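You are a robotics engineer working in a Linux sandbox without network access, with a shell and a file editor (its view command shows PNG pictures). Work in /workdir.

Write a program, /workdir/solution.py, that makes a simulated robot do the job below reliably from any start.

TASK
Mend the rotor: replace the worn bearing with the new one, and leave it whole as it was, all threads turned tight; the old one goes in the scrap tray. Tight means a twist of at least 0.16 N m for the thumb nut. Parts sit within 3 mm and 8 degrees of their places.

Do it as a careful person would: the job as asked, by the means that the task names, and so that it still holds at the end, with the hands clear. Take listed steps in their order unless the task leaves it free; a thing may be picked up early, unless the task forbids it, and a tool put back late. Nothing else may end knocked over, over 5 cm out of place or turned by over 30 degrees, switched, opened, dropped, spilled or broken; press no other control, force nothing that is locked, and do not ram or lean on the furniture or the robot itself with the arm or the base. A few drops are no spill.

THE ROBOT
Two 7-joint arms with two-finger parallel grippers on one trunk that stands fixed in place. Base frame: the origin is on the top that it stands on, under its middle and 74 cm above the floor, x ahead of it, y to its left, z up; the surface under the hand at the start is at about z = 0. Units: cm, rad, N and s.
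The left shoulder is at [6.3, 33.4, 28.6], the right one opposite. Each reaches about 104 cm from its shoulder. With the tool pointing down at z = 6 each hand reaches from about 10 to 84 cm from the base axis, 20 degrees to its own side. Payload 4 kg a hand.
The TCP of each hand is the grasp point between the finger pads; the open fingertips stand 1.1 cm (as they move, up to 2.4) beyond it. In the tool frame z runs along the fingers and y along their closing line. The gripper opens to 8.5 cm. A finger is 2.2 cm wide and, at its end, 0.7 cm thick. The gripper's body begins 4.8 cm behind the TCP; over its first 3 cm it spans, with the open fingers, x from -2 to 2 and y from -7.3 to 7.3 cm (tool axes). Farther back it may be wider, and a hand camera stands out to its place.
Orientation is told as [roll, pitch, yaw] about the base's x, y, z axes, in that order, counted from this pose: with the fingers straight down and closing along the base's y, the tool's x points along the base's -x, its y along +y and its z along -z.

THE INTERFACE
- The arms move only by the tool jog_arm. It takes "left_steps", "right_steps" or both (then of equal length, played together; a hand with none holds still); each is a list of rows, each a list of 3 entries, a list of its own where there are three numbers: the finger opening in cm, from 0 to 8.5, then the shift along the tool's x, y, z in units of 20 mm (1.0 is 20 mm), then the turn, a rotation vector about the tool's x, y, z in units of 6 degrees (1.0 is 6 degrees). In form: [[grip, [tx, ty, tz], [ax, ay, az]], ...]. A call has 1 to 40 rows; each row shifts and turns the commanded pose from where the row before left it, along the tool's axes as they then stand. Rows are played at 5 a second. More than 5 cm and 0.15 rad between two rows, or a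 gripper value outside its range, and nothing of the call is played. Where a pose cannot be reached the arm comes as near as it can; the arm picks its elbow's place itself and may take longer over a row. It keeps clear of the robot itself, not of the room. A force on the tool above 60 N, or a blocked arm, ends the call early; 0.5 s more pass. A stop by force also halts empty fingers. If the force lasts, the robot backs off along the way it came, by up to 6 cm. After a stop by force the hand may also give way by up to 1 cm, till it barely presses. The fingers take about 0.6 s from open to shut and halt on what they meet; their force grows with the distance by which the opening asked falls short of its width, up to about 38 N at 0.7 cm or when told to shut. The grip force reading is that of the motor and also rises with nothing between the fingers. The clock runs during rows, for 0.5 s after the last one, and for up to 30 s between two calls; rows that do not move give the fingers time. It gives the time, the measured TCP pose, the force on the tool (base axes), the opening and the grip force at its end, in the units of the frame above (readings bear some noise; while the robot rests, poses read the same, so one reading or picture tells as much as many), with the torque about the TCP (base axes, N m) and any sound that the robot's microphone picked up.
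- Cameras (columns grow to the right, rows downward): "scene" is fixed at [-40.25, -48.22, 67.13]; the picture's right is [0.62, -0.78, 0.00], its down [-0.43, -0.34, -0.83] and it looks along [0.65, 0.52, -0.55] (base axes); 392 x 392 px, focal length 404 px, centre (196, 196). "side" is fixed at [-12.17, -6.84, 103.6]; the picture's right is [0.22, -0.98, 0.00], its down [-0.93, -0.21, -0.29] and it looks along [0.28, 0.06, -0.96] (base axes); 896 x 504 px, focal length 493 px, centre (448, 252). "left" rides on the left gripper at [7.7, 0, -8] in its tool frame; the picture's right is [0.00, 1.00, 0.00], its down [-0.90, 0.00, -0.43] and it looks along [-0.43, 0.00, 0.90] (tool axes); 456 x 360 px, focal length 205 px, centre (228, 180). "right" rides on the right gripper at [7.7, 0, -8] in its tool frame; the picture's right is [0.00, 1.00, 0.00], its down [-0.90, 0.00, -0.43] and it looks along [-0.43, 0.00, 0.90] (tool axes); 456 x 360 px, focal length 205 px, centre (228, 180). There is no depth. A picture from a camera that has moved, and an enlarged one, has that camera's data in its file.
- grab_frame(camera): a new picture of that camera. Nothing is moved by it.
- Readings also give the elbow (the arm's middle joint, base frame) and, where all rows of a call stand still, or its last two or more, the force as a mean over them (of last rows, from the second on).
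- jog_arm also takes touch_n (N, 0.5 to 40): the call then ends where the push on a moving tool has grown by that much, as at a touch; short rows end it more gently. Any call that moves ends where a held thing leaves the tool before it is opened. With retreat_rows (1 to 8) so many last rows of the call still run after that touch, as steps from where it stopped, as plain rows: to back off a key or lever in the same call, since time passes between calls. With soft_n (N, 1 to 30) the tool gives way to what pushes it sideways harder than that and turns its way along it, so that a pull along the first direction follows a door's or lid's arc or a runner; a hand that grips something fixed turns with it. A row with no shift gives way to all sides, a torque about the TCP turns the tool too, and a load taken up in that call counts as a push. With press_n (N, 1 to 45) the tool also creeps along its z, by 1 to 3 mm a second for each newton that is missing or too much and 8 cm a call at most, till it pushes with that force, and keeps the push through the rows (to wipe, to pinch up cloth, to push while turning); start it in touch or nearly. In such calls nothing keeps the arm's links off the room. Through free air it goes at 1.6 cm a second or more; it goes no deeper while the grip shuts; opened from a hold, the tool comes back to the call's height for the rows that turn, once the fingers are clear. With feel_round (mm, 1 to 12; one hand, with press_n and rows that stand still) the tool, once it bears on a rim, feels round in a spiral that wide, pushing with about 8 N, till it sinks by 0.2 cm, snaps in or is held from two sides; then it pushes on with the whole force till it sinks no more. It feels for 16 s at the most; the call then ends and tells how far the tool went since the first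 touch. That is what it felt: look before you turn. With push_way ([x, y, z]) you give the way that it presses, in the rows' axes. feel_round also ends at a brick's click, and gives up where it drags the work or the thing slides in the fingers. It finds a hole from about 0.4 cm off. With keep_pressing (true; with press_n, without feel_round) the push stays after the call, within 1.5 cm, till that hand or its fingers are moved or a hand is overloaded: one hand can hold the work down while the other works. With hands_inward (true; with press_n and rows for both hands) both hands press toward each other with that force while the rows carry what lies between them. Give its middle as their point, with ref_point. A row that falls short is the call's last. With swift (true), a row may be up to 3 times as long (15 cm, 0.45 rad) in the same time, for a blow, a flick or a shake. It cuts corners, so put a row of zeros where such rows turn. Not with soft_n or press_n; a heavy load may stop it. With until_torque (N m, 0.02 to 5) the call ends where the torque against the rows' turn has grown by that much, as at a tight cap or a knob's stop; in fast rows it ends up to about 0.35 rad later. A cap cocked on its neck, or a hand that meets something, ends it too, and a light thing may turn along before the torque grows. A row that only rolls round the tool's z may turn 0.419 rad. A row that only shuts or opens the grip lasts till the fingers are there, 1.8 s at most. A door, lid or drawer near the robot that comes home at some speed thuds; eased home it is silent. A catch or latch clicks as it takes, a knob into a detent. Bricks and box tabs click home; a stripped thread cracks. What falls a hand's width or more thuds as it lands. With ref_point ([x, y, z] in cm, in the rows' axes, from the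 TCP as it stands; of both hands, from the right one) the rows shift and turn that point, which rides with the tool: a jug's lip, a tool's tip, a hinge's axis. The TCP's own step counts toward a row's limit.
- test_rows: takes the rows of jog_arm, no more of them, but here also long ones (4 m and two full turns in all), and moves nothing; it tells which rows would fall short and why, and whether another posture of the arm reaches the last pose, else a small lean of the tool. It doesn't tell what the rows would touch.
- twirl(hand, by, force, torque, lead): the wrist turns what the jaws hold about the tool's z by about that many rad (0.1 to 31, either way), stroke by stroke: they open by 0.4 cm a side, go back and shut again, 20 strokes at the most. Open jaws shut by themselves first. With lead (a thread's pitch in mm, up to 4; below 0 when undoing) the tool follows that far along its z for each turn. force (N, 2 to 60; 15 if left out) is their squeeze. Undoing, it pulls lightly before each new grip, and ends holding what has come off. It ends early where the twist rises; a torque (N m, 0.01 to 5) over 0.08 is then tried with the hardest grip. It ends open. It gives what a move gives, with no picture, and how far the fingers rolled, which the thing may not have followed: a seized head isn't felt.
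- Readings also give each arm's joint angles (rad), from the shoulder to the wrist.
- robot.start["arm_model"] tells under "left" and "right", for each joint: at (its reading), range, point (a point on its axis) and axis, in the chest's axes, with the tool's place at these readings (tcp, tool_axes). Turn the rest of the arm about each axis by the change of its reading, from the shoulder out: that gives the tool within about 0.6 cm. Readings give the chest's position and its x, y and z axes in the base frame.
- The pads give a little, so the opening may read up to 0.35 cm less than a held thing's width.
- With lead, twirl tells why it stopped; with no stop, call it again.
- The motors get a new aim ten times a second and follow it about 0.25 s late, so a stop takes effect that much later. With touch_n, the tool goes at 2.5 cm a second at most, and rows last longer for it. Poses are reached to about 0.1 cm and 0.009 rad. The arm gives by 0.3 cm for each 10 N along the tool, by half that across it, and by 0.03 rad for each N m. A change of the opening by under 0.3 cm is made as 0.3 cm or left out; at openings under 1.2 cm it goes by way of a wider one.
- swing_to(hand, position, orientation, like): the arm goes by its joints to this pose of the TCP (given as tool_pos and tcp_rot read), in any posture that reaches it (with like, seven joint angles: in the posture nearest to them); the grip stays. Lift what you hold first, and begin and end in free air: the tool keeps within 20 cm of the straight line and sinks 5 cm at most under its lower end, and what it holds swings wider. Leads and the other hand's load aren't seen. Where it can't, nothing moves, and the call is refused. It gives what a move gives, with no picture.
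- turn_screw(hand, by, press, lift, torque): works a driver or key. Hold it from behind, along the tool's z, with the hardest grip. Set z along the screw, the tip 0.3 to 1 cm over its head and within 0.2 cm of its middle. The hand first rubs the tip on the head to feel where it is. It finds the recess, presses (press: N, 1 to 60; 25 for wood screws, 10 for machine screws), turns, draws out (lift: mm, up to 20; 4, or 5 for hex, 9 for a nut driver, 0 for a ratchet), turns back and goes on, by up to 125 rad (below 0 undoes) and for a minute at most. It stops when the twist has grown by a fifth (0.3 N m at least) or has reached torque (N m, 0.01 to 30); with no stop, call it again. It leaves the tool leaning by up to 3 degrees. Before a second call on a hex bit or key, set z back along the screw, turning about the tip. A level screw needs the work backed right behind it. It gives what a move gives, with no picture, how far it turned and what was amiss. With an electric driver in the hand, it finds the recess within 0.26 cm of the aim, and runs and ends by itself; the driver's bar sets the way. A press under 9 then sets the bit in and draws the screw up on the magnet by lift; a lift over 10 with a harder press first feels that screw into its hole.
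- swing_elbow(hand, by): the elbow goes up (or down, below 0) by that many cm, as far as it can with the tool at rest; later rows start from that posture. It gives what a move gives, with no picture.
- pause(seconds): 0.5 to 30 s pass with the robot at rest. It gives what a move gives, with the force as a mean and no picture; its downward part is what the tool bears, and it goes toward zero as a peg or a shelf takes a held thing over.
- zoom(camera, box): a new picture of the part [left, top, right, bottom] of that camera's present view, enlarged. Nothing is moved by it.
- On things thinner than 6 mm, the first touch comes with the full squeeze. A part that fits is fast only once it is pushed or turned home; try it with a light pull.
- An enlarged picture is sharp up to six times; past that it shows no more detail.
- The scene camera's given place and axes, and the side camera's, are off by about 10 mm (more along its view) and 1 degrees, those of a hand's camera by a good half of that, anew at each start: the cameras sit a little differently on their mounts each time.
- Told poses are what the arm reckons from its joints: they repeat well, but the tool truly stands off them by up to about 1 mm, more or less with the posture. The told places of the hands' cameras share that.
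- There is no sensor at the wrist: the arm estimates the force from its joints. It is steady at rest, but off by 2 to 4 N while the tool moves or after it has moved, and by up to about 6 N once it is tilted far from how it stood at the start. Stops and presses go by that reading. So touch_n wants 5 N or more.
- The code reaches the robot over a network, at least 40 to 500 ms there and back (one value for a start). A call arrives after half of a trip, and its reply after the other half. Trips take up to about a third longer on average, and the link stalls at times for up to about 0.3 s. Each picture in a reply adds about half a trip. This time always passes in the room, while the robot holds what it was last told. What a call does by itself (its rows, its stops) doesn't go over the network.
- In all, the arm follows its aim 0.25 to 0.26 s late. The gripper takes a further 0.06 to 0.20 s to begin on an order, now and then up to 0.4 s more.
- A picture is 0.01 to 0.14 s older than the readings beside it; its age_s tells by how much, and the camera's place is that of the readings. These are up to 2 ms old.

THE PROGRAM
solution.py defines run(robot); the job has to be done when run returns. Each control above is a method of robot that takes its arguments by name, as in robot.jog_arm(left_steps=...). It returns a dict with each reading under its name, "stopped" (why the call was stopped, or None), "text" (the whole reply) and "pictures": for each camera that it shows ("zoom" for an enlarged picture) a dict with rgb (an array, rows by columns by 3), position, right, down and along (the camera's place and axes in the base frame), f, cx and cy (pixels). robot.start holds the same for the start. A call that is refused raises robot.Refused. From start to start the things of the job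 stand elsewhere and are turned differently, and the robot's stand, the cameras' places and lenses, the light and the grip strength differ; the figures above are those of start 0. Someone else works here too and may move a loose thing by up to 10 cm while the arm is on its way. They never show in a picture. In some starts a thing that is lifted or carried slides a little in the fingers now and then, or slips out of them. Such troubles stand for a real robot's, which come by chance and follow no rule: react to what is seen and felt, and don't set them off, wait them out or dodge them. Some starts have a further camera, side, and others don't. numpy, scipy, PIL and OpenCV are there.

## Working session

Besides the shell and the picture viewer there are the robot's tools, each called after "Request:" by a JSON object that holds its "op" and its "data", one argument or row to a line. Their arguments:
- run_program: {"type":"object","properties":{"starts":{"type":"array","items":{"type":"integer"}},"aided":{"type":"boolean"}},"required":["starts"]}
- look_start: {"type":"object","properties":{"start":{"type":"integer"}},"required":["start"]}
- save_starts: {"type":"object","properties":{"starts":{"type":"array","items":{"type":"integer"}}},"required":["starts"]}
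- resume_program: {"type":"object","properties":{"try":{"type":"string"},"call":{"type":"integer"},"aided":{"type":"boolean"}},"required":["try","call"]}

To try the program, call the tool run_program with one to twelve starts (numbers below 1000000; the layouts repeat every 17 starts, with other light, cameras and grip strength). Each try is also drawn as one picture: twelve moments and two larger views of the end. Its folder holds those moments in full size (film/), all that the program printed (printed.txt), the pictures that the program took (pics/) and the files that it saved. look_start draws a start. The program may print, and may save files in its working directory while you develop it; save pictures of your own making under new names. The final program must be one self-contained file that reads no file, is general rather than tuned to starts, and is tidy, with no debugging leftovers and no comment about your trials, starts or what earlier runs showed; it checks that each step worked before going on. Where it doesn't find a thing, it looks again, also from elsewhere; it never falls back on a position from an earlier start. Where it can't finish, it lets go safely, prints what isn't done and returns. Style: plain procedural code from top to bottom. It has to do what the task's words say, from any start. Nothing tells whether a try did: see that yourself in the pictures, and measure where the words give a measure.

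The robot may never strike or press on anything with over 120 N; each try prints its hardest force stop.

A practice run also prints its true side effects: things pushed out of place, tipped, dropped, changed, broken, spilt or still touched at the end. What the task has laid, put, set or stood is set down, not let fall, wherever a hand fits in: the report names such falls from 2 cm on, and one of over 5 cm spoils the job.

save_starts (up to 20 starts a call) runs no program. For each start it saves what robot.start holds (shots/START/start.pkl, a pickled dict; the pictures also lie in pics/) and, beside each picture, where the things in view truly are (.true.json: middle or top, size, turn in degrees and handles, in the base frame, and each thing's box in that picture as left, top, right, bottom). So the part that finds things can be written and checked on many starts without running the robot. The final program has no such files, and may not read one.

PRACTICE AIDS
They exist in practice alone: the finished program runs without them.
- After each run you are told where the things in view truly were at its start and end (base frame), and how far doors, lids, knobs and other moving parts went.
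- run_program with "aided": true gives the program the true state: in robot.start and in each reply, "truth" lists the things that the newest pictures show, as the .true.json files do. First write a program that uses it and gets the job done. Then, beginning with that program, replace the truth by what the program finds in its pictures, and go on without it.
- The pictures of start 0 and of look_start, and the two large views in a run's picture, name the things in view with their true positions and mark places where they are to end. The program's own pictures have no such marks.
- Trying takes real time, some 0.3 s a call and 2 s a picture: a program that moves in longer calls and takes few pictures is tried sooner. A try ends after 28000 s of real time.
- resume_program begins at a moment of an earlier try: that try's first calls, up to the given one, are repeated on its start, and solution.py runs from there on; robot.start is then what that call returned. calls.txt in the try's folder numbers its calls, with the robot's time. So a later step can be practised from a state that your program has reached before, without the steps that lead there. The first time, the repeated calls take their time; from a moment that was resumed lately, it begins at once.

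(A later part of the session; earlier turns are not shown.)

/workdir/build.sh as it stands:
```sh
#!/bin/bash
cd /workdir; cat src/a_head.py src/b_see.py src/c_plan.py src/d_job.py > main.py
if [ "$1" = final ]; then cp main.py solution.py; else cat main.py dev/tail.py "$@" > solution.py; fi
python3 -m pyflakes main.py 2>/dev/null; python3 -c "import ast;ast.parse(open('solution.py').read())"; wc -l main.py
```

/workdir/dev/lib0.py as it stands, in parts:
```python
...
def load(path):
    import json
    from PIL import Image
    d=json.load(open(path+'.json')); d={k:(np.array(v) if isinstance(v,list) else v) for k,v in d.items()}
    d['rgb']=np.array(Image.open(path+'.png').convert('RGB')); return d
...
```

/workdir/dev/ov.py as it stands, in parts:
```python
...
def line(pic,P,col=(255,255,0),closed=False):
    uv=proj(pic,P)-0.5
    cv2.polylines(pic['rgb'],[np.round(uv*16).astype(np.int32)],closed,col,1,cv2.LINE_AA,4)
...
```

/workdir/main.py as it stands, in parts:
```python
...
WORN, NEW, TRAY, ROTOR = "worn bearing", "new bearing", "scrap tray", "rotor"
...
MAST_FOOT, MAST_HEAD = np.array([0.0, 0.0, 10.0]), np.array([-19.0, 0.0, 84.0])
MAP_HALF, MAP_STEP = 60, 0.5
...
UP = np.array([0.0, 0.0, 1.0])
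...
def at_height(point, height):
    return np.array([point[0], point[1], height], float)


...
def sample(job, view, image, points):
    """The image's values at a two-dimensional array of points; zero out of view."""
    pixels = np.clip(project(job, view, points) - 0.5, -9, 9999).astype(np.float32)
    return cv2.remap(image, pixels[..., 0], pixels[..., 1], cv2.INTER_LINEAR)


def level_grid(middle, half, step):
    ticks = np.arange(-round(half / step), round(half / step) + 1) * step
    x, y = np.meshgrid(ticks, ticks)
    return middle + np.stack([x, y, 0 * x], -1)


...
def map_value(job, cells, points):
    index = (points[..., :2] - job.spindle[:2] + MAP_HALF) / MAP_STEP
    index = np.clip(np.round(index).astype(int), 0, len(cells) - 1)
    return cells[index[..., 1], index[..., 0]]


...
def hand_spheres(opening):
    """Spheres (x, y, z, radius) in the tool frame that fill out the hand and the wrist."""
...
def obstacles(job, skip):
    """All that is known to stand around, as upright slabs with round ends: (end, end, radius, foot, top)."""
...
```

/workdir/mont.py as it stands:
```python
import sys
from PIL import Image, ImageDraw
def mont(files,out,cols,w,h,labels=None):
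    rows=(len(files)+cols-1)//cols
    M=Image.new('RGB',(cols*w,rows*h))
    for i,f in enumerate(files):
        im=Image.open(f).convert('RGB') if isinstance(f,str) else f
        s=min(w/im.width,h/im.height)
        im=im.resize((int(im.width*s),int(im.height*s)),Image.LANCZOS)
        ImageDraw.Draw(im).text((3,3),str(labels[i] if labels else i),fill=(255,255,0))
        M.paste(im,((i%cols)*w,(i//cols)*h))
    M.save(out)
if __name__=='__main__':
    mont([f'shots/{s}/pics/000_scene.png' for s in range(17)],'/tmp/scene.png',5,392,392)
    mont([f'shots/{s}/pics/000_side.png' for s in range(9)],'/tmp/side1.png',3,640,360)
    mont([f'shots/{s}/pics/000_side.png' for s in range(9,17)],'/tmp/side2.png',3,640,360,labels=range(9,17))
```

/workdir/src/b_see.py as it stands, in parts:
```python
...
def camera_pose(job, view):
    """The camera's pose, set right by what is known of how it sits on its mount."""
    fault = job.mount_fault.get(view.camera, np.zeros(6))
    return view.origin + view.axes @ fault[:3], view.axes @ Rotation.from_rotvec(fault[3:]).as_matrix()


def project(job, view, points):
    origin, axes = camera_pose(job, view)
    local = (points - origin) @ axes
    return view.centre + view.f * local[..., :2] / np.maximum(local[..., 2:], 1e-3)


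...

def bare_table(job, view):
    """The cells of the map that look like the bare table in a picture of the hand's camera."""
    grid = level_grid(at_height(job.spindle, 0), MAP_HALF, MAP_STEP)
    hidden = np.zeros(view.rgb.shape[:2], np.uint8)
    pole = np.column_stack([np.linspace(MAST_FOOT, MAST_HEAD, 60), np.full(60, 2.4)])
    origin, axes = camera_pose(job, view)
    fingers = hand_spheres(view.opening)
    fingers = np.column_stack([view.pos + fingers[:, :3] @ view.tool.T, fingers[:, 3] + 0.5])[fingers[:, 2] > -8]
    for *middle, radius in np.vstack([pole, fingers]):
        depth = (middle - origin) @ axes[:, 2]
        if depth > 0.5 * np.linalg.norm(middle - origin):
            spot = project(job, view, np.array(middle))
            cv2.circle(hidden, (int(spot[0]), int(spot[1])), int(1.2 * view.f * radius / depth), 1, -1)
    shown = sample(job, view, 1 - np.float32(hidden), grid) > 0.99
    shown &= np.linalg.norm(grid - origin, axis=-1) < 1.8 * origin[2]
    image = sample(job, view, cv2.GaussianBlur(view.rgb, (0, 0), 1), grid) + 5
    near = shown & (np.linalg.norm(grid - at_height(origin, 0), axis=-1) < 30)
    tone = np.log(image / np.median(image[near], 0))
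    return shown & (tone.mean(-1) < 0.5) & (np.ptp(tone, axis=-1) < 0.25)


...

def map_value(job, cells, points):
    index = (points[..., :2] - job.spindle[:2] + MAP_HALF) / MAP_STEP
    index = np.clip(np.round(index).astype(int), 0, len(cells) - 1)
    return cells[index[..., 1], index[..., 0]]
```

View /workdir/runs/012_start3/film.png

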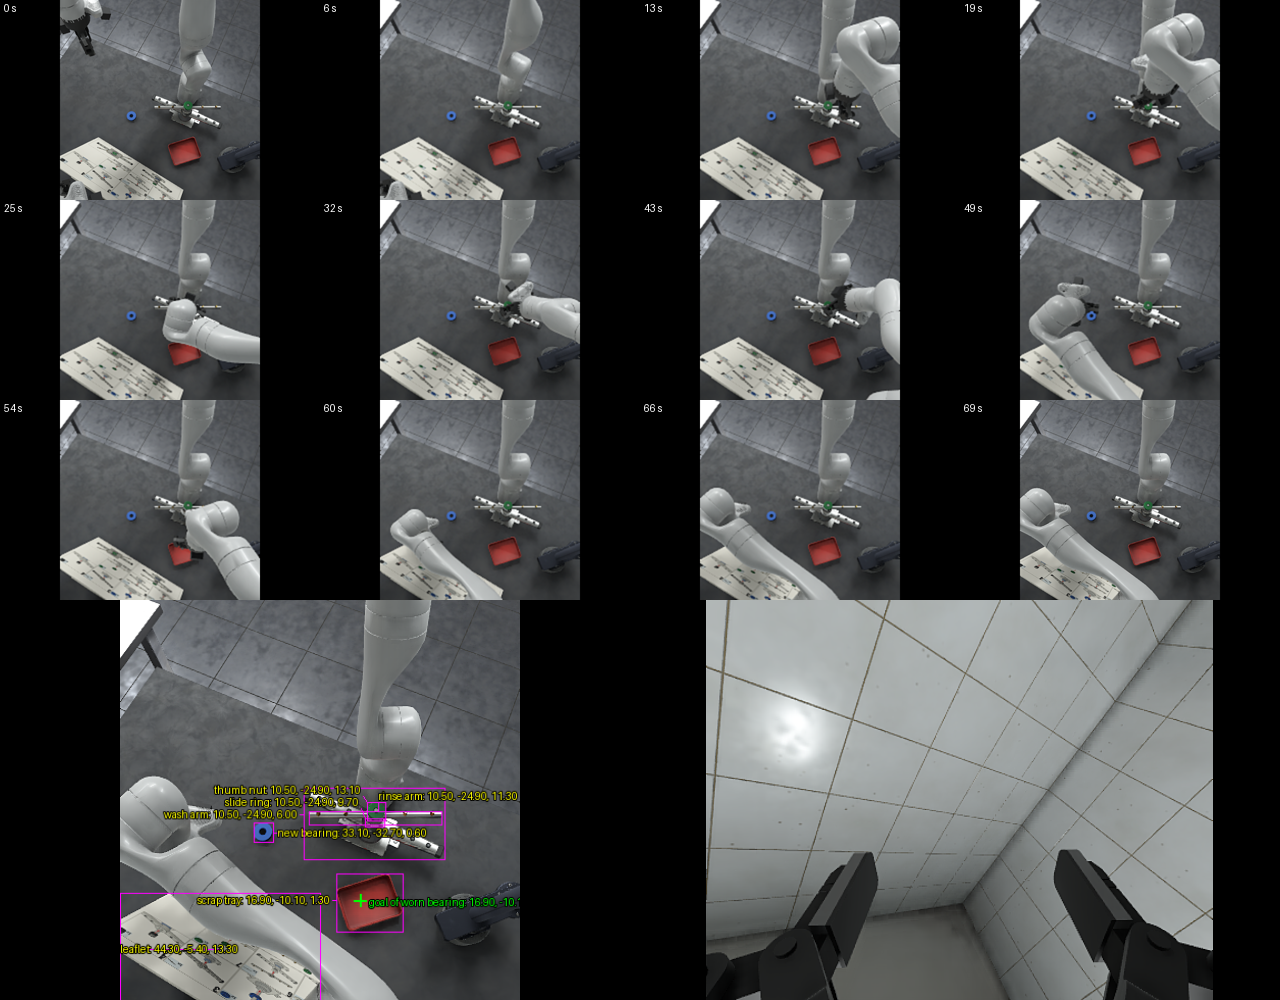

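```bash
cd /workdir; sed -n 24,32p runs/012_start3/calls.txt | cut -c1-900; ls runs/012_start3/ runs/012_start3/film; grep -n "leant" runs/012_start3/printed.txt | cut -c1-700
```

```text
24 33.0 s test_rows
25 36.0 s jog_arm
26 36.2 s test_rows
27 37.2 s jog_arm
28 37.3 s test_rows
29 37.5 s test_rows
30 37.6 s test_rows
31 41.9 s jog_arm
32 42.0 s zoom
runs/012_start3/:
calls.txt
film
film.png
job.pkl
pics
printed.txt
solution.py

runs/012_start3/film:
00_0s.png
01_6s.png
02_13s.png
03_19s.png
04_25s.png
05_32s.png
06_43s.png
07_49s.png
08_54s.png
09_60s.png
10_66s.png
11_69s.png
16:  36.0 #25          !! jog_arm ['the left upper arm leant on something, up to 43 N', 'hardest press of base, trunk or arm so far: 42 N', 'stops so far: 1', 'stopped in row 10 (left hand): the arm was blocked (upper arm on something outside); the commanded pose is now the measured one']
18:  37.2 #27          !! jog_arm ['the left upper arm leant on something, up to 43 N', 'hardest press of base, trunk or arm so far: 42 N', 'stops so far: 2', 'stopped in row 2 (left hand): the arm was blocked (upper arm on something outside); the commanded pose is now the measured one']
22:  41.9 #31          !! jog_arm ['the left upper arm leant on something, up to 20 N', 'hardest press of base, trunk or arm so far: 42 N', 'stops so far: 2']
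```

```bash
cd /workdir; python3 - <<'E'
import pickle,numpy as np
np.set_printoptions(precision=1,suppress=True)
for s in list(range(34))+[37,40,46]:
    d=pickle.load(open(f'shots/{s}/start.pkl','rb'))
    p=d['pictures']
    print(s,s%17,'scene',np.array(p['scene']['position']),np.array(p['scene']['along']).round(2),'side',np.array(p['side']['position']) if 'side' in p else None)
E
```

```text
0 0 scene [-40.2 -48.2  67.1] [ 0.7  0.5 -0.6] side [-12.2  -6.8 103.6]
1 1 scene [ -4.   -6.4 109.1] [ 0.2  0.1 -1. ] side [ 46.2  -3.7 143.1]
2 2 scene [-33.4 -80.6  87.2] [ 0.4  0.7 -0.6] side [-16.7   8.2 134.6]
3 3 scene [ 31.    1.8 102.9] [-0.1 -0.3 -0.9] side [ 27.7 -91.7  74.7]
4 4 scene [-43.6 -70.2 104. ] [ 0.5  0.5 -0.7] side [ -4.5  -6.5 109.5]
5 5 scene [-15.4   8.6 133.9] [ 0.3 -0.1 -0.9] side [ 40.9 -13.5 100.2]
6 6 scene [57.6 42.6 96.4] [-0.5 -0.4 -0.8] side [ 50.2   6.  142.6]
7 7 scene [-42.2 -41.7  68.3] [ 0.7  0.5 -0.5] side [-10.8  16.7 105.5]
8 8 scene [ -5.   -2.4 104. ] [ 0.3 -0.  -0.9] side [ 46.8  -2.4 137.1]
9 9 scene [-18.6  41.4  78.7] [ 0.4 -0.6 -0.7] side [ 52.3 -20.8 106.8]
10 10 scene [-19.  -25.4  86.2] [ 0.5  0.5 -0.8] side [-33.1  13.  130.9]
11 11 scene [-42.9 -43.5  63.9] [ 0.7  0.5 -0.5] side [-13.2  21.9 101.6]
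12 12 scene [-52.2  11.5  70.1] [ 0.8  0.1 -0.6] side [ 41.9  42.2 100.9]
13 13 scene [  52.5 -148.1   54.5] [-0.2  0.9 -0.2] side [-12.8  49.5  90.9]
14 14 scene [-26.   46.9  79.7] [ 0.5 -0.6 -0.6] side [-17.4 -18.8 136.3]
15 15 scene [-33.4 -39.1  73.5] [ 0.6  0.6 -0.6] side [-15.   23.2  99.4]
16 16 scene [ 78.  -53.9  89.4] [-0.6  0.5 -0.7] side [ 41.4   3.3 114.8]
17 0 scene [-30.9 -57.6  64.6] [ 0.5  0.7 -0.6] side [ -0.4   7.5 107.7]
18 1 scene [ -68.  -103.3  111.4] [ 0.5  0.7 -0.6] side [ -6.6   2.9 101.2]
19 2 scene [-33.7 -83.7  82.8] [ 0.4  0.7 -0.5] side [-19.8 -22.4 130.7]
20 3 scene [ 35.6  -7.4 102.5] [-0.1 -0.3 -0.9] side [-38.1 -18.4  76.4]
21 4 scene [-18.9  14.3 101.5] [ 0.4 -0.2 -0.9] side [ 28.3 -20.9 101.2]
22 5 scene [-39.8  53.6  61.7] [ 0.6 -0.7 -0.5] side [-15.3 -16.8  99.1]
23 6 scene [  0.9   1.1 110.6] [ 0.2  0.  -1. ] side [66.7 79.1 45.9]
24 7 scene [-41.  -34.8  71.4] [ 0.7  0.5 -0.6] side [ -0.9  -0.5 104.3]
25 8 scene [ -4.4   9.7 100. ] [ 0.3 -0.1 -0.9] side [ 44.9 -28.4 133.1]
26 9 scene [53.  31.5 86.7] [-0.5 -0.4 -0.8] side [ 55.6 -28.3 132.7]
27 10 scene [-46.9 -63.7  83.1] [ 0.5  0.7 -0.5] side [-23.8  16.9 133.5]
28 11 scene [ -34.6 -104.5   42. ] [ 0.4  0.9 -0.2] side [ -1.8   1.3 106.3]
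29 12 scene [-48.9   8.4  73.2] [ 0.7  0.1 -0.7] side [ 24.2  32.1 139.7]
30 13 scene [-41.5  56.9  63.9] [ 0.7 -0.6 -0.5] side [ 14.5  18.3 107.2]
31 14 scene [-28.7 -53.4  67.8] [ 0.6  0.6 -0.6] side [ -9.3   2.2 101. ]
32 15 scene [-48.1  73.5 109.8] [ 0.5 -0.5 -0.7] side [-22.3 -16.9 139.3]
33 16 scene [ 82.7 -67.3  67.8] [-0.6  0.6 -0.5] side [ 45.6 -10.7 113. ]
37 3 scene [ 34.2  -8.8 102.8] [-0.2 -0.2 -0.9] side [-35.2  -4.7  81.1]
40 6 scene [63.1 48.4 90.6] [-0.5 -0.5 -0.7] side [ 52.3  -7.6 141.3]
46 12 scene [-67.6  21.1 108. ] [ 0.7 -0.  -0.8] side [ 30.8  34.  103.5]
```

```bash
cd /workdir; python3 - <<'E'
import sys; sys.path.insert(0,'.')
from mont import mont
import glob
f=sorted(glob.glob('runs/012_start3/pics/*.png'))
print([x.split('/')[-1] for x in f])
mont([x for x in f if 'zoom' not in x][:9],'/tmp/a.png',3,600,474,labels=[x.split('/')[-1] for x in f if 'zoom' not in x])
E
```

```text
['000_left.png', '000_right.png', '000_scene.png', '000_side.png', '008_left.png', '009_zoom.png', '012_left.png', '013_zoom.png', '017_left.png', '018_zoom.png', '022_zoom.png', '027_zoom.png', '038_zoom.png', '043_left.png', '047_left.png']
```

View /tmp/a.png

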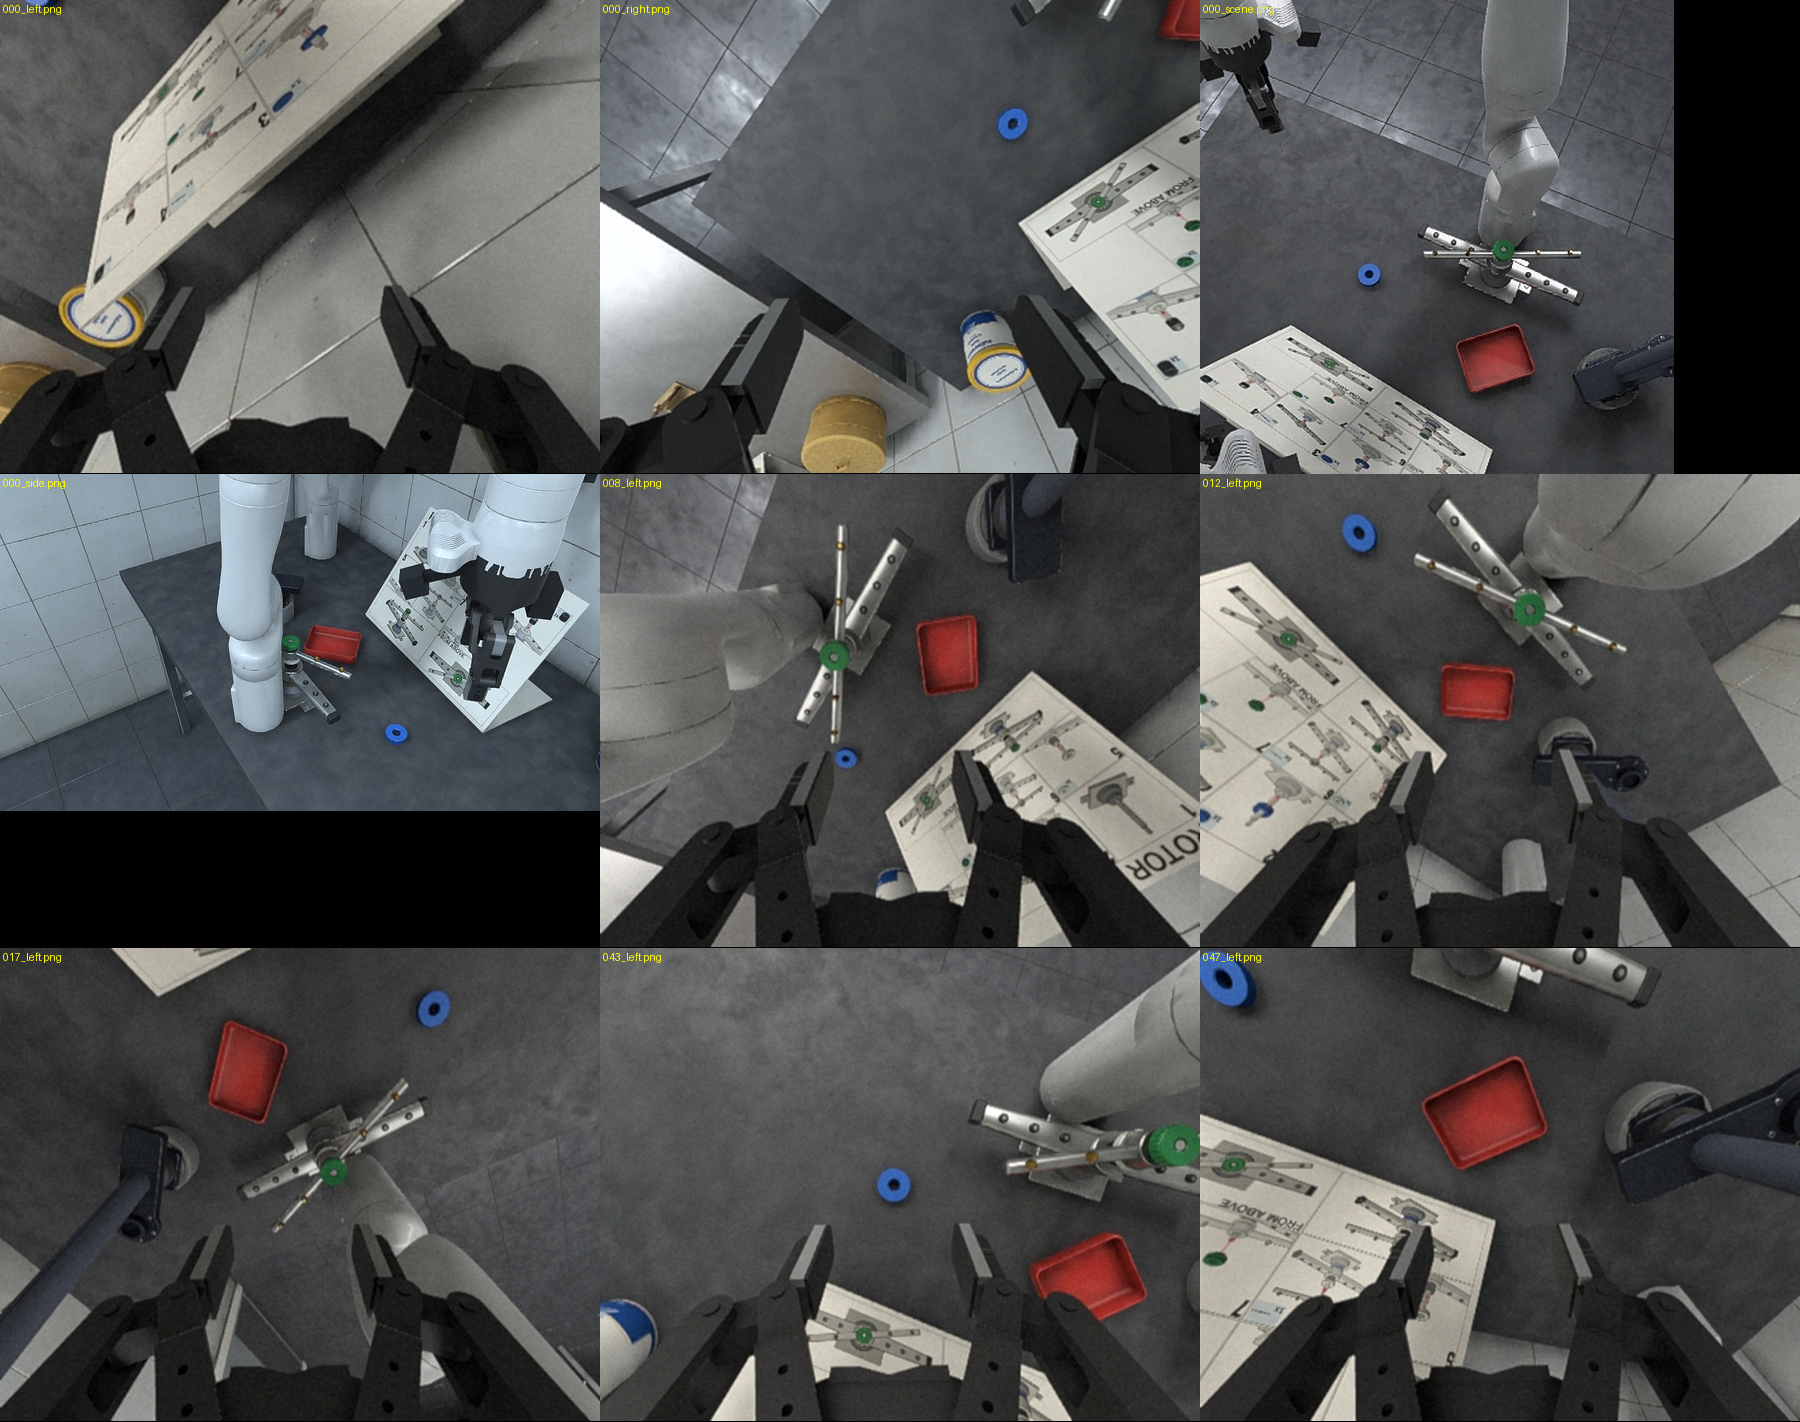

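```bash
cd /workdir; cut -c1-200 runs/012_start12/printed.txt | head -28; echo; cut -c1-200 runs/012_start16/printed.txt | grep -v "approach(<hold \(slide\|spacer\|rinse\)" | head -26
```

```text
   0.0 #0    choose_hand([<view scene>,<view right>,<view left>]) -> left 
   0.0 #0    stand_aside(right)
   5.6 #1    survey()
  12.7 #6      find_face(<view left>, thumb nut, [ 3.32 17.72 13.9 ], 1.50) -> [ 3.28 17.78 13.9 ] TRUE [3.4, 17.8, 13.1] yaw -135.0 tilt 0
  19.1 #10     find_face(<view left>, thumb nut, [ 3.28 17.78 13.9 ], 1.50) -> [ 3.25 17.97 13.9 ] TRUE [3.4, 17.8, 13.1] yaw -135.0 tilt 0
  25.6 #14     find_face(<view left>, thumb nut, [ 3.32 17.89 13.9 ], 1.50) -> [ 3.33 17.92 13.9 ] TRUE [3.4, 17.8, 13.1] yaw -135.0 tilt 0
  29.9 #16     approach(<hold thumb nut t0 a0 s0>, [ 3.32 17.9  16.4 ], [-217.47 -232.47 -202.47 -247.47 -187.47], [rotor], 0) -> -202.47 q=[ 2.1  -0.2   0.3   2.52  0.08  0.81  1.67]
  29.9 #17     find_face(<view left>, thumb nut, [ 3.32 17.9  13.9 ], 1.00) -> [ 3.28 17.84 13.9 ] TRUE [3.4, 17.8, 13.1] yaw -135.0 tilt 0
  36.0 #20     approach(<hold thumb nut t0 a0 s0>, [ 3.32 17.9  16.4 ], [ -97.47 -112.47  -82.47 -127.47  -67.47], [rotor], 0) -> -127.47 q=[ 2.   -0.19  0.21  2.52  0.06  0.81  0.39]
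  36.0 #21     find_face(<view left>, thumb nut, [ 3.32 17.9  13.9 ], 1.00) -> [ 3.36 17.84 13.9 ] TRUE [3.4, 17.8, 13.1] yaw -135.0 tilt 0
  43.5 #24     approach(<hold thumb nut t0 a0 s0>, [ 3.33 17.9  16.4 ], [22.53  7.53 37.53 -7.47 52.53], [rotor], 0) -> -7.47 q=[ 1.51 -0.17 -0.18  2.5  -0.04  0.81 -1.54]
  43.5 #25     find_face(<view left>, thumb nut, [ 3.33 17.9  13.9 ], 1.00) -> [ 3.43 17.9  13.9 ] TRUE [3.4, 17.8, 13.1] yaw -135.0 tilt 0
  43.5 #25     arm_yaw([<view left>,<view left>,<view left>], rinse arm, [ 3.35 17.9  12.1 ]) -> 47.00 TRUE [3.4, 17.8, 11.3] yaw -133.0 tilt 0
  43.5 #25     arm_yaw([<view left>,<view left>,<view left>], wash arm, [ 3.35 17.9   7.3 ]) -> 46.00 TRUE [3.4, 17.8, 6.0] yaw -135.0 tilt 0
  43.5 #25     end survey -> None S=[ 3.35 17.9   0.  ] TRUE [3.4, 17.8, 13.1] yaw -135.0 tilt 0 fault=[ 0.08  0.01  0.01  0.33 -0.41 -0.48] rinse 47.0 TRUE [3.4, 17.8, 11.3] yaw -133.0 tilt 0 wash 46
  43.5 #25   plan()
  43.5 #25     locate(new bearing, [[ 0.95 -7.05  1.2 ],[ 4.53 -6.73  1.2 ]])
  51.8 #29       find_face(<view left>, new bearing, [ 0.95 -7.05  1.2 ], 13) -> [ 3.48 -8.23  1.2 ] TRUE [3.5, -8.3, 0.6] yaw 48.0 tilt 0
  51.8 #29     locate(scrap tray, [[31.89 32.63  2.6 ],[31.77 32.78  2.6 ]])
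  57.1 #32       tray_outline(<view left>, [31.89 32.63  2.6 ]) -> <place [31.63 32.47  2.6 ] 31.4> TRUE [31.6, 32.6, 1.3] yaw -149.0 tilt 0
  57.1 #32     update_map() -> None 
  57.1 #32       approach(<hold wash arm t0 a3.8 s0>, [ 3.35 17.9   7.3 ], [46.], [rotor]) -> None q=[ 0.56 -0.01  0.64  2.1   0.01  1.05  2.3 ]
  57.1 #32       approach(<hold wash arm t0 a4.8 s0>, [ 3.35 17.9   7.3 ], [46.], [rotor]) -> None q=[ 0.56 -0.01  0.64  2.1   0.01  1.05  2.3 ]
  57.1 #32       approach(<hold wash arm t0 a-3.8 s180>, [ 3.35 17.9   7.3 ], [226.], [rotor]) -> None q=[ 0.56 -0.01  0.64  2.1   0.01  1.05  2.3 ]
  57.1 #32       approach(<hold wash arm t0 a3.8 s180>, [ 3.35 17.9   7.3 ], [226.], [rotor]) -> None q=[ 0.56 -0.01  0.64  2.1   0.01  1.05  2.3 ]
  57.1 #32       approach(<hold wash arm t0 a4.8 s180>, [ 3.35 17.9   7.3 ], [226.], [rotor]) -> None q=[ 0.56 -0.01  0.64  2.1   0.01  1.05  2.3 ]
  57.1 #32       approach(<hold wash arm t0 a-3.8 s0>, [ 3.35 17.9   7.3 ], [46.], [rotor]) -> None q=[ 0.56 -0.01  0.64  2.1   0.01  1.05  2.3 ]
  57.1 #32       approach(<hold wash arm t-40 a3.8 s0>, [ 3.35 17.9   7.3 ], [46.], [rotor]) -> None q=[ 0.56 -0.01  0.64  2.1   0.01  1.05  2.3 ]

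   0.0 #0    choose_hand([<view scene>,<view right>,<view left>]) -> left 
   0.0 #0    stand_aside(right)
   6.2 #1    survey()
  10.5 #6      find_face(<view left>, thumb nut, [ 9.73 -5.05 13.9 ], 1.50) -> [ 9.78 -5.03 13.9 ] TRUE [10.2, -5.0, 13.1] yaw 90.0 tilt 0
  14.7 #10     find_face(<view left>, thumb nut, [ 9.78 -5.03 13.9 ], 1.50) -> [10.23 -5.49 13.9 ] TRUE [10.2, -5.0, 13.1] yaw 90.0 tilt 0
  19.7 #14     find_face(<view left>, thumb nut, [10.23 -5.03 13.9 ], 1.50) -> [10.24 -4.99 13.9 ] TRUE [10.2, -5.0, 13.1] yaw 90.0 tilt 0
  22.5 #16     approach(<hold thumb nut t0 a0 s0>, [10.23 -5.01 16.4 ], [37.88 22.88 52.88  7.88 67.88], [rotor], 0) -> 22.88 q=[ 1.57  0.34  0.15  1.93 -0.06  0.89 -1.79]
  22.5 #17     find_face(<view left>, thumb nut, [10.23 -5.01 13.9 ], 1.00) -> [10.27 -4.84 13.9 ] TRUE [10.2, -5.0, 13.1] yaw 90.0 tilt 0
  27.0 #20     approach(<hold thumb nut t0 a0 s0>, [10.23 -5.01 16.4 ], [ -82.12  -97.12  -67.12 -112.12  -52.12], [rotor], 0) -> -52.12 q=[ 1.38  0.34 -0.1   1.92  0.05  0.88 -0.6 ]
  27.0 #21     find_face(<view left>, thumb nut, [10.23 -5.01 13.9 ], 1.00) -> [10.24 -5.08 13.9 ] TRUE [10.2, -5.0, 13.1] yaw 90.0 tilt 0
  32.8 #24     approach(<hold thumb nut t0 a0 s0>, [10.22 -5.02 16.4 ], [-202.12 -217.12 -187.12 -232.12 -172.12], [rotor], 0) -> -172.12 q=[ 1.04  0.4  -0.55  1.91  0.26  0.91  1.28]
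  32.8 #25     find_face(<view left>, thumb nut, [10.22 -5.02 13.9 ], 1.00) -> [10.23 -5.07 13.9 ] TRUE [10.2, -5.0, 13.1] yaw 90.0 tilt 0
  32.8 #25     arm_yaw([<view left>,<view left>,<view left>], rinse arm, [10.22 -5.03 12.1 ]) -> -65.00 TRUE [10.2, -5.0, 11.3] yaw 115.0 tilt 0
  32.8 #25     arm_yaw([<view left>,<view left>,<view left>], wash arm, [10.22 -5.03  7.3 ]) -> 89.50 TRUE [10.2, -5.0, 6.0] yaw 90.0 tilt 0
  32.8 #25     end survey -> None S=[10.22 -5.03  0.  ] TRUE [10.2, -5.0, 13.1] yaw 90.0 tilt 0 fault=[ 0.3   0.5  -0.2  -0.02 -0.63 -0.37] rinse -65.0 TRUE [10.2, -5.0, 11.3] yaw 115.0 tilt 0 wash 89
  32.8 #25   plan()
  32.8 #25     locate(new bearing, [[14.81  6.6   1.2 ],[14.72  6.47  1.2 ],[14.76  6.68  1.2 ]])
  36.4 #29       find_face(<view left>, new bearing, [14.81  6.6   1.2 ], 13) -> [14.79  6.59  1.2 ] TRUE [14.8, 6.6, 0.6] yaw -117.0 tilt 0
  36.4 #29     locate(scrap tray, [[  2.76 -19.07   2.6 ],[  2.94 -19.41   2.6 ],[  2.55 -19.48   2.6 ]])
  39.4 #32       tray_outline(<view left>, [  2.76 -19.07   2.6 ]) -> <place [  2.92 -19.25   2.6 ] 85.2> TRUE [3.1, -19.3, 1.3] yaw 85.0 tilt 0
  39.4 #32     update_map() -> None 
  39.4 #33       approach(<hold wash arm t0 a-3.8 s180>, [10.22 -5.03  7.3 ], [269.5], [rotor]) -> 269.50 q=[ 1.28  0.59 -0.52  1.35  0.29  1.28  0.93]
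  39.4 #33     choose_hold(wash arm) -> <hold wash arm t0 a-3.8 s180> 
  39.4 #34     choose_hold(rinse arm) -> <hold rinse arm t0 a0 s0> 
  39.4 #35     choose_hold(slide ring) -> <hold slide ring t0 a0 s0> 
  39.4 #36     choose_hold(spacer) -> <hold spacer t0 a0 s0> 
```

```bash
cd /workdir; for s in 6 9; do grep -E "survey|find_face|tray_out|!!|test:|choose_|feel_table" runs/012_start$s/printed.txt | cut -c1-220; done
```

```text
   0.0 #0    choose_hand([<view scene>,<view right>,<view left>]) -> right 
   6.3 #1    survey()
  10.7 #6      find_face(<view right>, thumb nut, [15.29  9.69 13.9 ], 1.50) -> [15.3   9.74 13.9 ] TRUE [15.2, 10.0, 13.1] yaw 90.0 tilt 0
  16.1 #10     find_face(<view right>, thumb nut, [15.3   9.74 13.9 ], 1.50) -> [14.88  9.85 13.9 ] TRUE [15.2, 10.0, 13.1] yaw 90.0 tilt 0
  22.4 #14     find_face(<view right>, thumb nut, [15.14 10.   13.9 ], 1.50) -> [15.19 10.03 13.9 ] TRUE [15.2, 10.0, 13.1] yaw 90.0 tilt 0
  26.4 #17     find_face(<view right>, thumb nut, [15.16 10.01 13.9 ], 1.00) -> [15.24  9.98 13.9 ] TRUE [15.2, 10.0, 13.1] yaw 90.0 tilt 0
  32.1 #21     find_face(<view right>, thumb nut, [15.16 10.01 13.9 ], 1.00) -> [15.21 10.02 13.9 ] TRUE [15.2, 10.0, 13.1] yaw 90.0 tilt 0
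  39.0 #25     find_face(<view right>, thumb nut, [15.17 10.02 13.9 ], 1.00) -> [15.17 10.05 13.9 ] TRUE [15.2, 10.0, 13.1] yaw 90.0 tilt 0
  39.0 #25     end survey -> None S=[15.17 10.02  0.  ] TRUE [15.2, 10.0, 13.1] yaw 90.0 tilt 0 fault=[ 0.2  -0.04 -0.17  0.16  0.23  0.24] rinse -65.0 TRUE [15.2, 10.0, 11.3] yaw 115.0 tilt 0 wash 89.5 TRUE [15.2, 10.0,
  43.7 #29       find_face(<view right>, new bearing, [-0.32  9.58  1.2 ], 13) -> [-0.27  9.54  1.2 ] TRUE [-0.2, 9.5, 0.6] yaw -90.0 tilt 0
  47.8 #32       tray_outline(<view right>, [  4.91 -14.47   2.6 ]) -> <place [  4.12 -15.83   2.6 ] 100.2> TRUE [4.2, -15.8, 1.3] yaw 101.0 tilt 0
  47.8 #33     choose_hold(wash arm) -> <hold wash arm t0 a3.8 s0> 
  47.8 #34     choose_hold(rinse arm) -> <hold rinse arm t0 a0 s180> 
  47.8 #35     choose_hold(slide ring) -> <hold slide ring t0 a0 s0> 
  47.8 #36     choose_hold(spacer) -> <hold spacer t0 a0 s0> 
  47.8 #38     choose_hold(worn bearing) -> <hold worn bearing t-30 a0 s0> 
  47.8 #40     choose_hold(new bearing) -> <hold new bearing t-30 a0 s0> 
  47.8 #44     choose_strokes() -> None <hold thumb nut t0 a0 s0> [-82.02 237.98]
  67.0 #50       feel_table([31.62 22.46  2.6 ]) -> True 
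  67.0 #51     choose_spot(wash arm) -> None <place [25.17 20.02  2.6 ] 120.0>
  79.0 #57       feel_table([ 28.98 -12.13   2.  ]) -> True 
  79.0 #58     choose_spot(rinse arm) -> None <place [25.17 -7.98  2.  ] -150.0>
  79.0 #59     choose_spot(thumb nut) -> None <place [ 1.17 18.02  1.7 ] 135.0>
  93.0 #65       feel_table([-11.21  25.28   0.8 ]) -> True 
  93.0 #66     choose_spot(slide ring) -> None <place [-4.83 24.02  0.8 ] 180.0>
  93.0 #67     choose_spot(spacer) -> None <place [27.17  2.02  2.  ] 90.0>
   0.0 #0    choose_hand([<view scene>,<view right>,<view left>]) -> left 
   6.0 #1    survey()
  11.9 #6      find_face(<view left>, thumb nut, [15.03 -0.27 13.9 ], 1.50) -> [15.05 -0.26 13.9 ] TRUE [15.2, 0.0, 13.1] yaw 90.0 tilt 0
  16.2 #10     find_face(<view left>, thumb nut, [15.05 -0.26 13.9 ], 1.50) -> [15.54 -0.1  13.9 ] TRUE [15.2, 0.0, 13.1] yaw 90.0 tilt 0
  21.5 #14     find_face(<view left>, thumb nut, [15.22  0.07 13.9 ], 1.50) -> [15.2   0.01 13.9 ] TRUE [15.2, 0.0, 13.1] yaw 90.0 tilt 0
  24.6 #17     find_face(<view left>, thumb nut, [15.21  0.04 13.9 ], 1.00) -> [15.09  0.21 13.9 ] TRUE [15.2, 0.0, 13.1] yaw 90.0 tilt 0
  29.4 #21     find_face(<view left>, thumb nut, [15.21  0.05 13.9 ], 1.00) -> [15.22  0.05 13.9 ] TRUE [15.2, 0.0, 13.1] yaw 90.0 tilt 0
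  35.3 #25     find_face(<view left>, thumb nut, [15.21  0.05 13.9 ], 1.00) -> [15.17  0.06 13.9 ] TRUE [15.2, 0.0, 13.1] yaw 90.0 tilt 0
  35.3 #25     end survey -> None S=[15.21  0.05  0.  ] TRUE [15.2, 0.0, 13.1] yaw 90.0 tilt 0 fault=[ 0.56  0.14 -0.07 -0.04 -0.68 -0.49] rinse -65.0 TRUE [15.2, 0.0, 11.3] yaw 115.0 tilt 0 wash 89.5 TRUE [15.2, 0.0, 6.
  39.0 #29       find_face(<view left>, new bearing, [ 10.98 -11.4    1.2 ], 13) -> [ 11.18 -11.41   1.2 ] TRUE [11.2, -11.4, 0.6] yaw -117.0 tilt 0
  41.3 #32       tray_outline(<view left>, [  1.3  -15.46   2.6 ]) -> <place [  0.28 -15.86   2.6 ] 82.5> TRUE [0.4, -15.9, 1.3] yaw 83.0 tilt 0
  41.3 #33     choose_hold(wash arm) -> <hold wash arm t0 a3.8 s180> 
  41.3 #34     choose_hold(rinse arm) -> <hold rinse arm t0 a0 s0> 
  41.3 #35     choose_hold(slide ring) -> <hold slide ring t0 a0 s0> 
  41.3 #36     choose_hold(spacer) -> <hold spacer t0 a0 s0> 
  41.3 #38     choose_hold(worn bearing) -> <hold worn bearing t-30 a0 s0> 
  41.3 #40     choose_hold(new bearing) -> <hold new bearing t-30 a0 s0> 
  41.3 #44     choose_strokes() -> None <hold thumb nut t0 a0 s0> [-234.37   85.63]
  55.4 #50       feel_table([33.88  9.81  2.6 ]) -> True 
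  55.4 #51     choose_spot(wash arm) -> None <place [27.21  8.05  2.6 ] 105.0>
  66.2 #57       feel_table([ 26.7  -24.82   2.  ]) -> True 
  66.2 #58     choose_spot(rinse arm) -> None <place [ 23.21 -19.95   2.  ] 15.0>
  75.6 #64       feel_table([ 33.27 -13.23   1.7 ]) -> True 
  75.6 #65     choose_spot(thumb nut) -> None <place [ 27.21 -11.95   1.7 ] 225.0>
  86.0 #71       feel_table([ 24.99 -33.24   0.8 ]) -> True 
  86.0 #72     choose_spot(slide ring) -> None <place [ 21.21 -27.95   0.8 ] 270.0>
  86.0 #73     choose_spot(spacer) -> None <place [  9.21 -17.95   2.  ] 0.0>
```

```bash
cd /workdir; cat > dev/showmap.py <<'E'
import sys,pickle,glob; sys.path.insert(0,'/workdir')
from main import *
from mont import mont
from PIL import Image
def load(d):
    j=pickle.load(open(glob.glob(f'/workdir/runs/{d}')[0]+'/job.pkl','rb')); return SimpleNamespace(**j)
def draw(job):
    grid=level_grid(job.spindle,MAP_HALF,0.2)
    ims=np.array([sample(job,v,v.rgb,grid) for v in job.overviews[:3]]); 
    im=np.nan_to_num(np.nanmedian(np.where(ims.sum(-1,keepdims=True)>0,ims,np.nan),0)).clip(0,255)*1.3
    im=im.clip(0,255).astype(np.uint8).copy()
    bare=map_value(job,job.bare_room,grid)>0; big=map_value(job,job.big_room,grid)<0
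    im[bare,1]=np.minimum(im[bare,1].astype(int)+40,255); im[big,0]=np.minimum(im[big,0].astype(int)+80,255)
    px=lambda p:(int((p[0]-job.spindle[0]+MAP_HALF)/0.2),int((p[1]-job.spindle[1]+MAP_HALF)/0.2))
    for a,b,r,f,t in obstacles(job,[]):
        cv2.line(im,px(a),px(b),(0,200,255),1)
        for e in (a,b): cv2.circle(im,px(e),int(r/0.2),(0,200,255),1)
    if len(job.table)>3:
        h=cv2.convexHull(np.array([px(p) for p in job.table])); cv2.polylines(im,[h],True,(255,255,0),1)
    t=job.truth.get('leaflet')
    if t: cv2.circle(im,px(t['centre']),4,(255,0,255),-1)
    return Image.fromarray(im[::-1])
if __name__=='__main__':
    import warnings; warnings.simplefilter('ignore')
    mont([draw(load(d)) for d in sys.argv[1:]],'/tmp/a.png',3,600,600,labels=sys.argv[1:])
E
python3 dev/showmap.py 012_start0 012_start3 012_start6 012_start9 012_start12 012_start16
```

```text
(no output)
```

View /tmp/a.png

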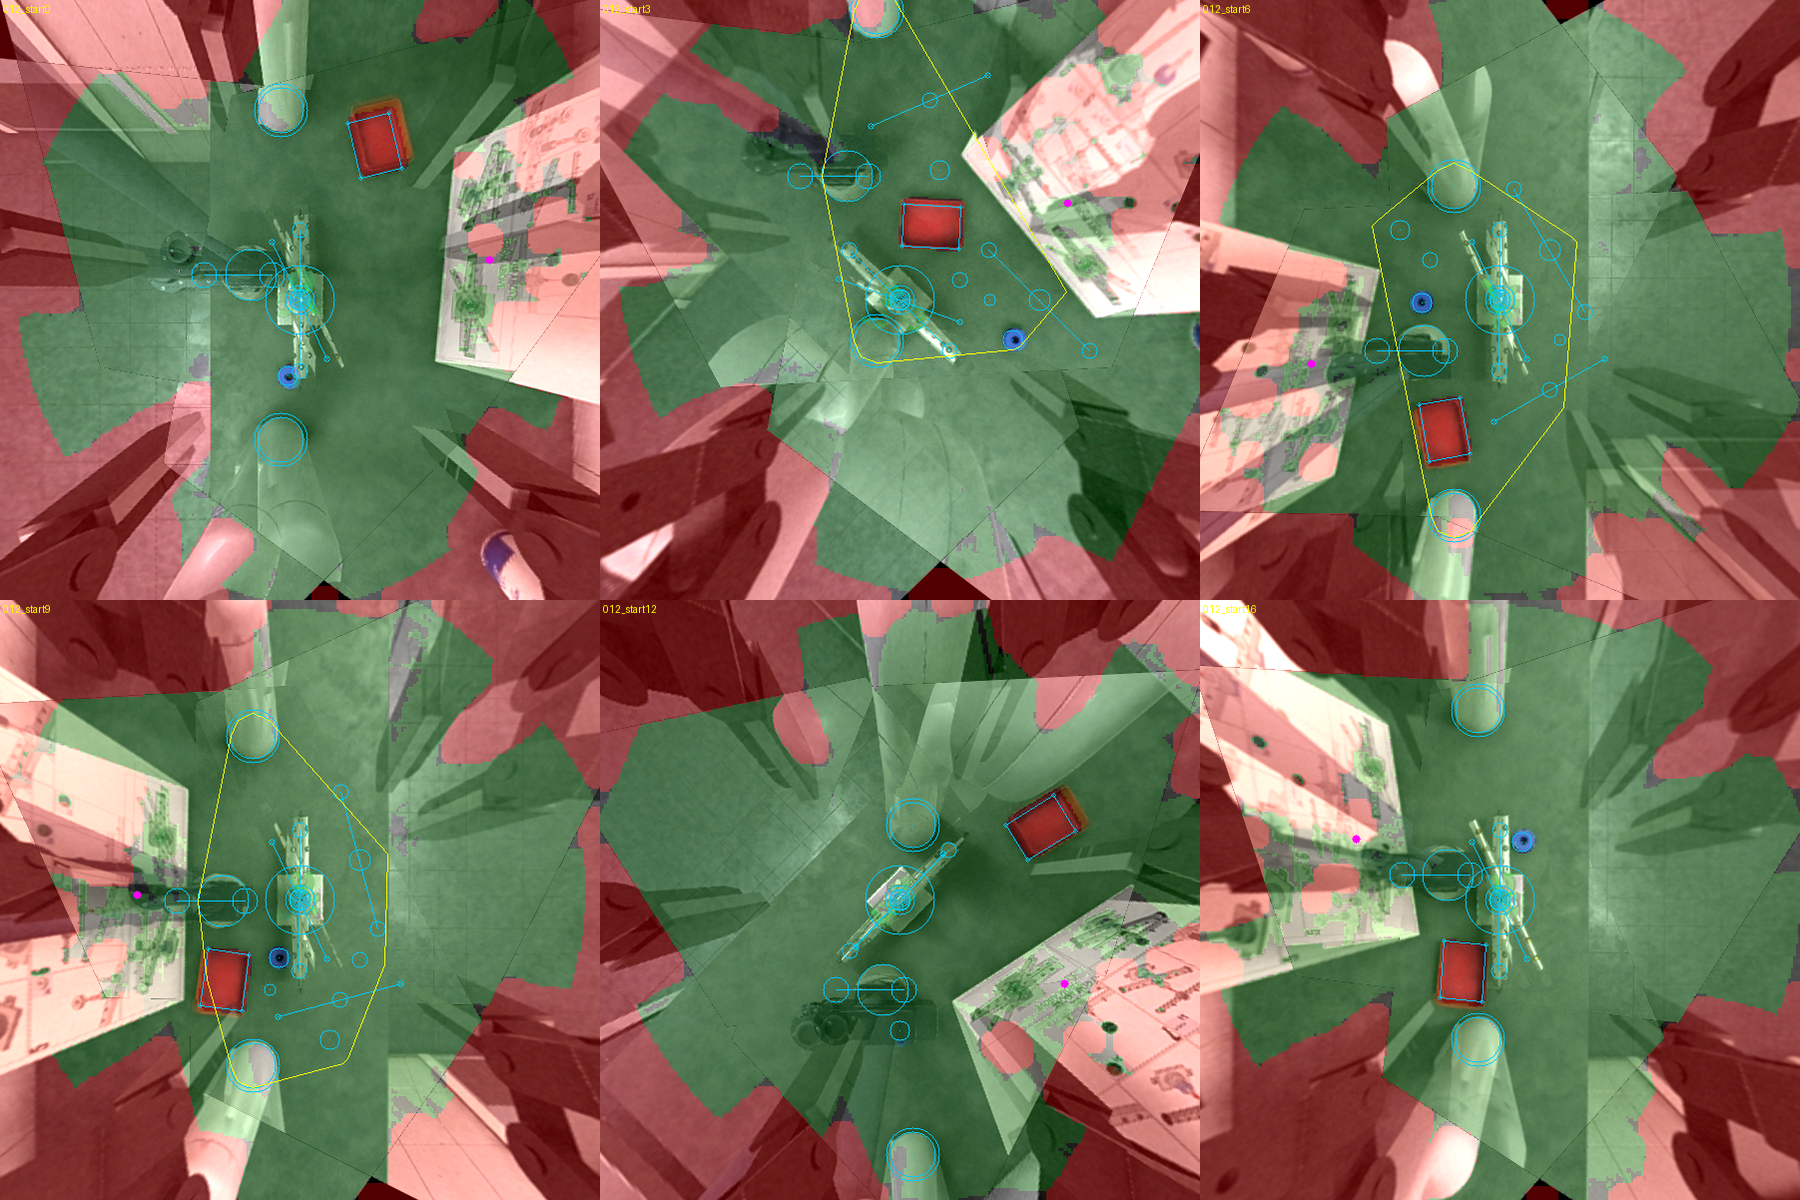

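```bash
cd /workdir; python3 - <<'E'
s=open('src/b_see.py').read()
a=s.index('def bare_table'); b=s.index('def map_value')
s=s[:a]+'''def table_votes(job, view):
    """For each cell of the map: 1 if this view shows bare table there, -1 if something else, 0 if it is hidden."""
    grid = level_grid(job.spindle, MAP_HALF, MAP_STEP)
    origin, axes = camera_pose(job, view)
    fingers = hand_spheres(view.opening)
    spheres = [np.column_stack([view.pos + fingers[:, :3] @ view.tool.T, fingers[:, 3] + 0.5])[fingers[:, 2] > -8]]
    for foot, head, radius in [(MAST_FOOT, MAST_HEAD, 2.4)] + [(base, base + 50 * UP, 5) for base in job.bases.values()]:
        spheres.append(np.column_stack([np.linspace(foot, head, 50), np.full(50, radius)]))
    hidden = np.zeros(view.rgb.shape[:2], np.uint8)
    for *middle, radius in np.vstack(spheres):
        depth = (middle - origin) @ axes[:, 2]
        if depth > 0.5 * np.linalg.norm(middle - origin):
            spot = project(job, view, np.array(middle))
            cv2.circle(hidden, (int(spot[0]), int(spot[1])), int(1.2 * view.f * radius / depth), 1, -1)
    shown = sample(job, view, 1 - np.float32(hidden), grid) > 0.99
    shown &= np.linalg.norm(grid - origin, axis=-1) < 2 * origin[2]
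    image = sample(job, view, cv2.GaussianBlur(view.rgb, (0, 0), 1), grid) + 5
    near = shown & (np.linalg.norm(grid - at_height(origin, 0), axis=-1) < 30)
    tone = np.log(image / np.percentile(image[near], 40, axis=0))
    return shown * np.where((tone.mean(-1) < 0.55) & (np.ptp(tone, axis=-1) < 0.25), 1, -1)


def room_around(cells):
    """Each cell's distance to the nearest of these."""
    return ndimage.distance_transform_edt(~cells) * MAP_STEP if cells.any() else np.full(cells.shape, 99.0)


def update_map(job):
    """From all views so far: how far each cell is from anything but bare table, and from big unknown things."""
    grid = level_grid(job.spindle, MAP_HALF, MAP_STEP)
    votes = sum(table_votes(job, view) for view in job.overviews)
    strange = (votes < 0) & (np.linalg.norm(grid - job.spindle, axis=-1) > 19)
    if TRAY in job.places:
        strange &= np.linalg.norm(grid - at_height(job.places[TRAY].face, 0), axis=-1) > 8
    strange = room_around(room_around(~strange) > 1) < 4
    job.big_room = room_around(room_around(~strange) > 6) - 3
    job.bare_room = np.minimum(room_around(votes <= 0), job.big_room)


'''+s[b:]
open('src/b_see.py','w').write(s)
E
sed -i 's/^def draw(job):/def draw(job):\n    if len(sys.argv)<99: update_map(job)/' dev/showmap.py; ./build.sh; python3 dev/showmap.py 012_start0 012_start3 012_start6 012_start9 012_start12 012_start16
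```

```text
1209 main.py
```

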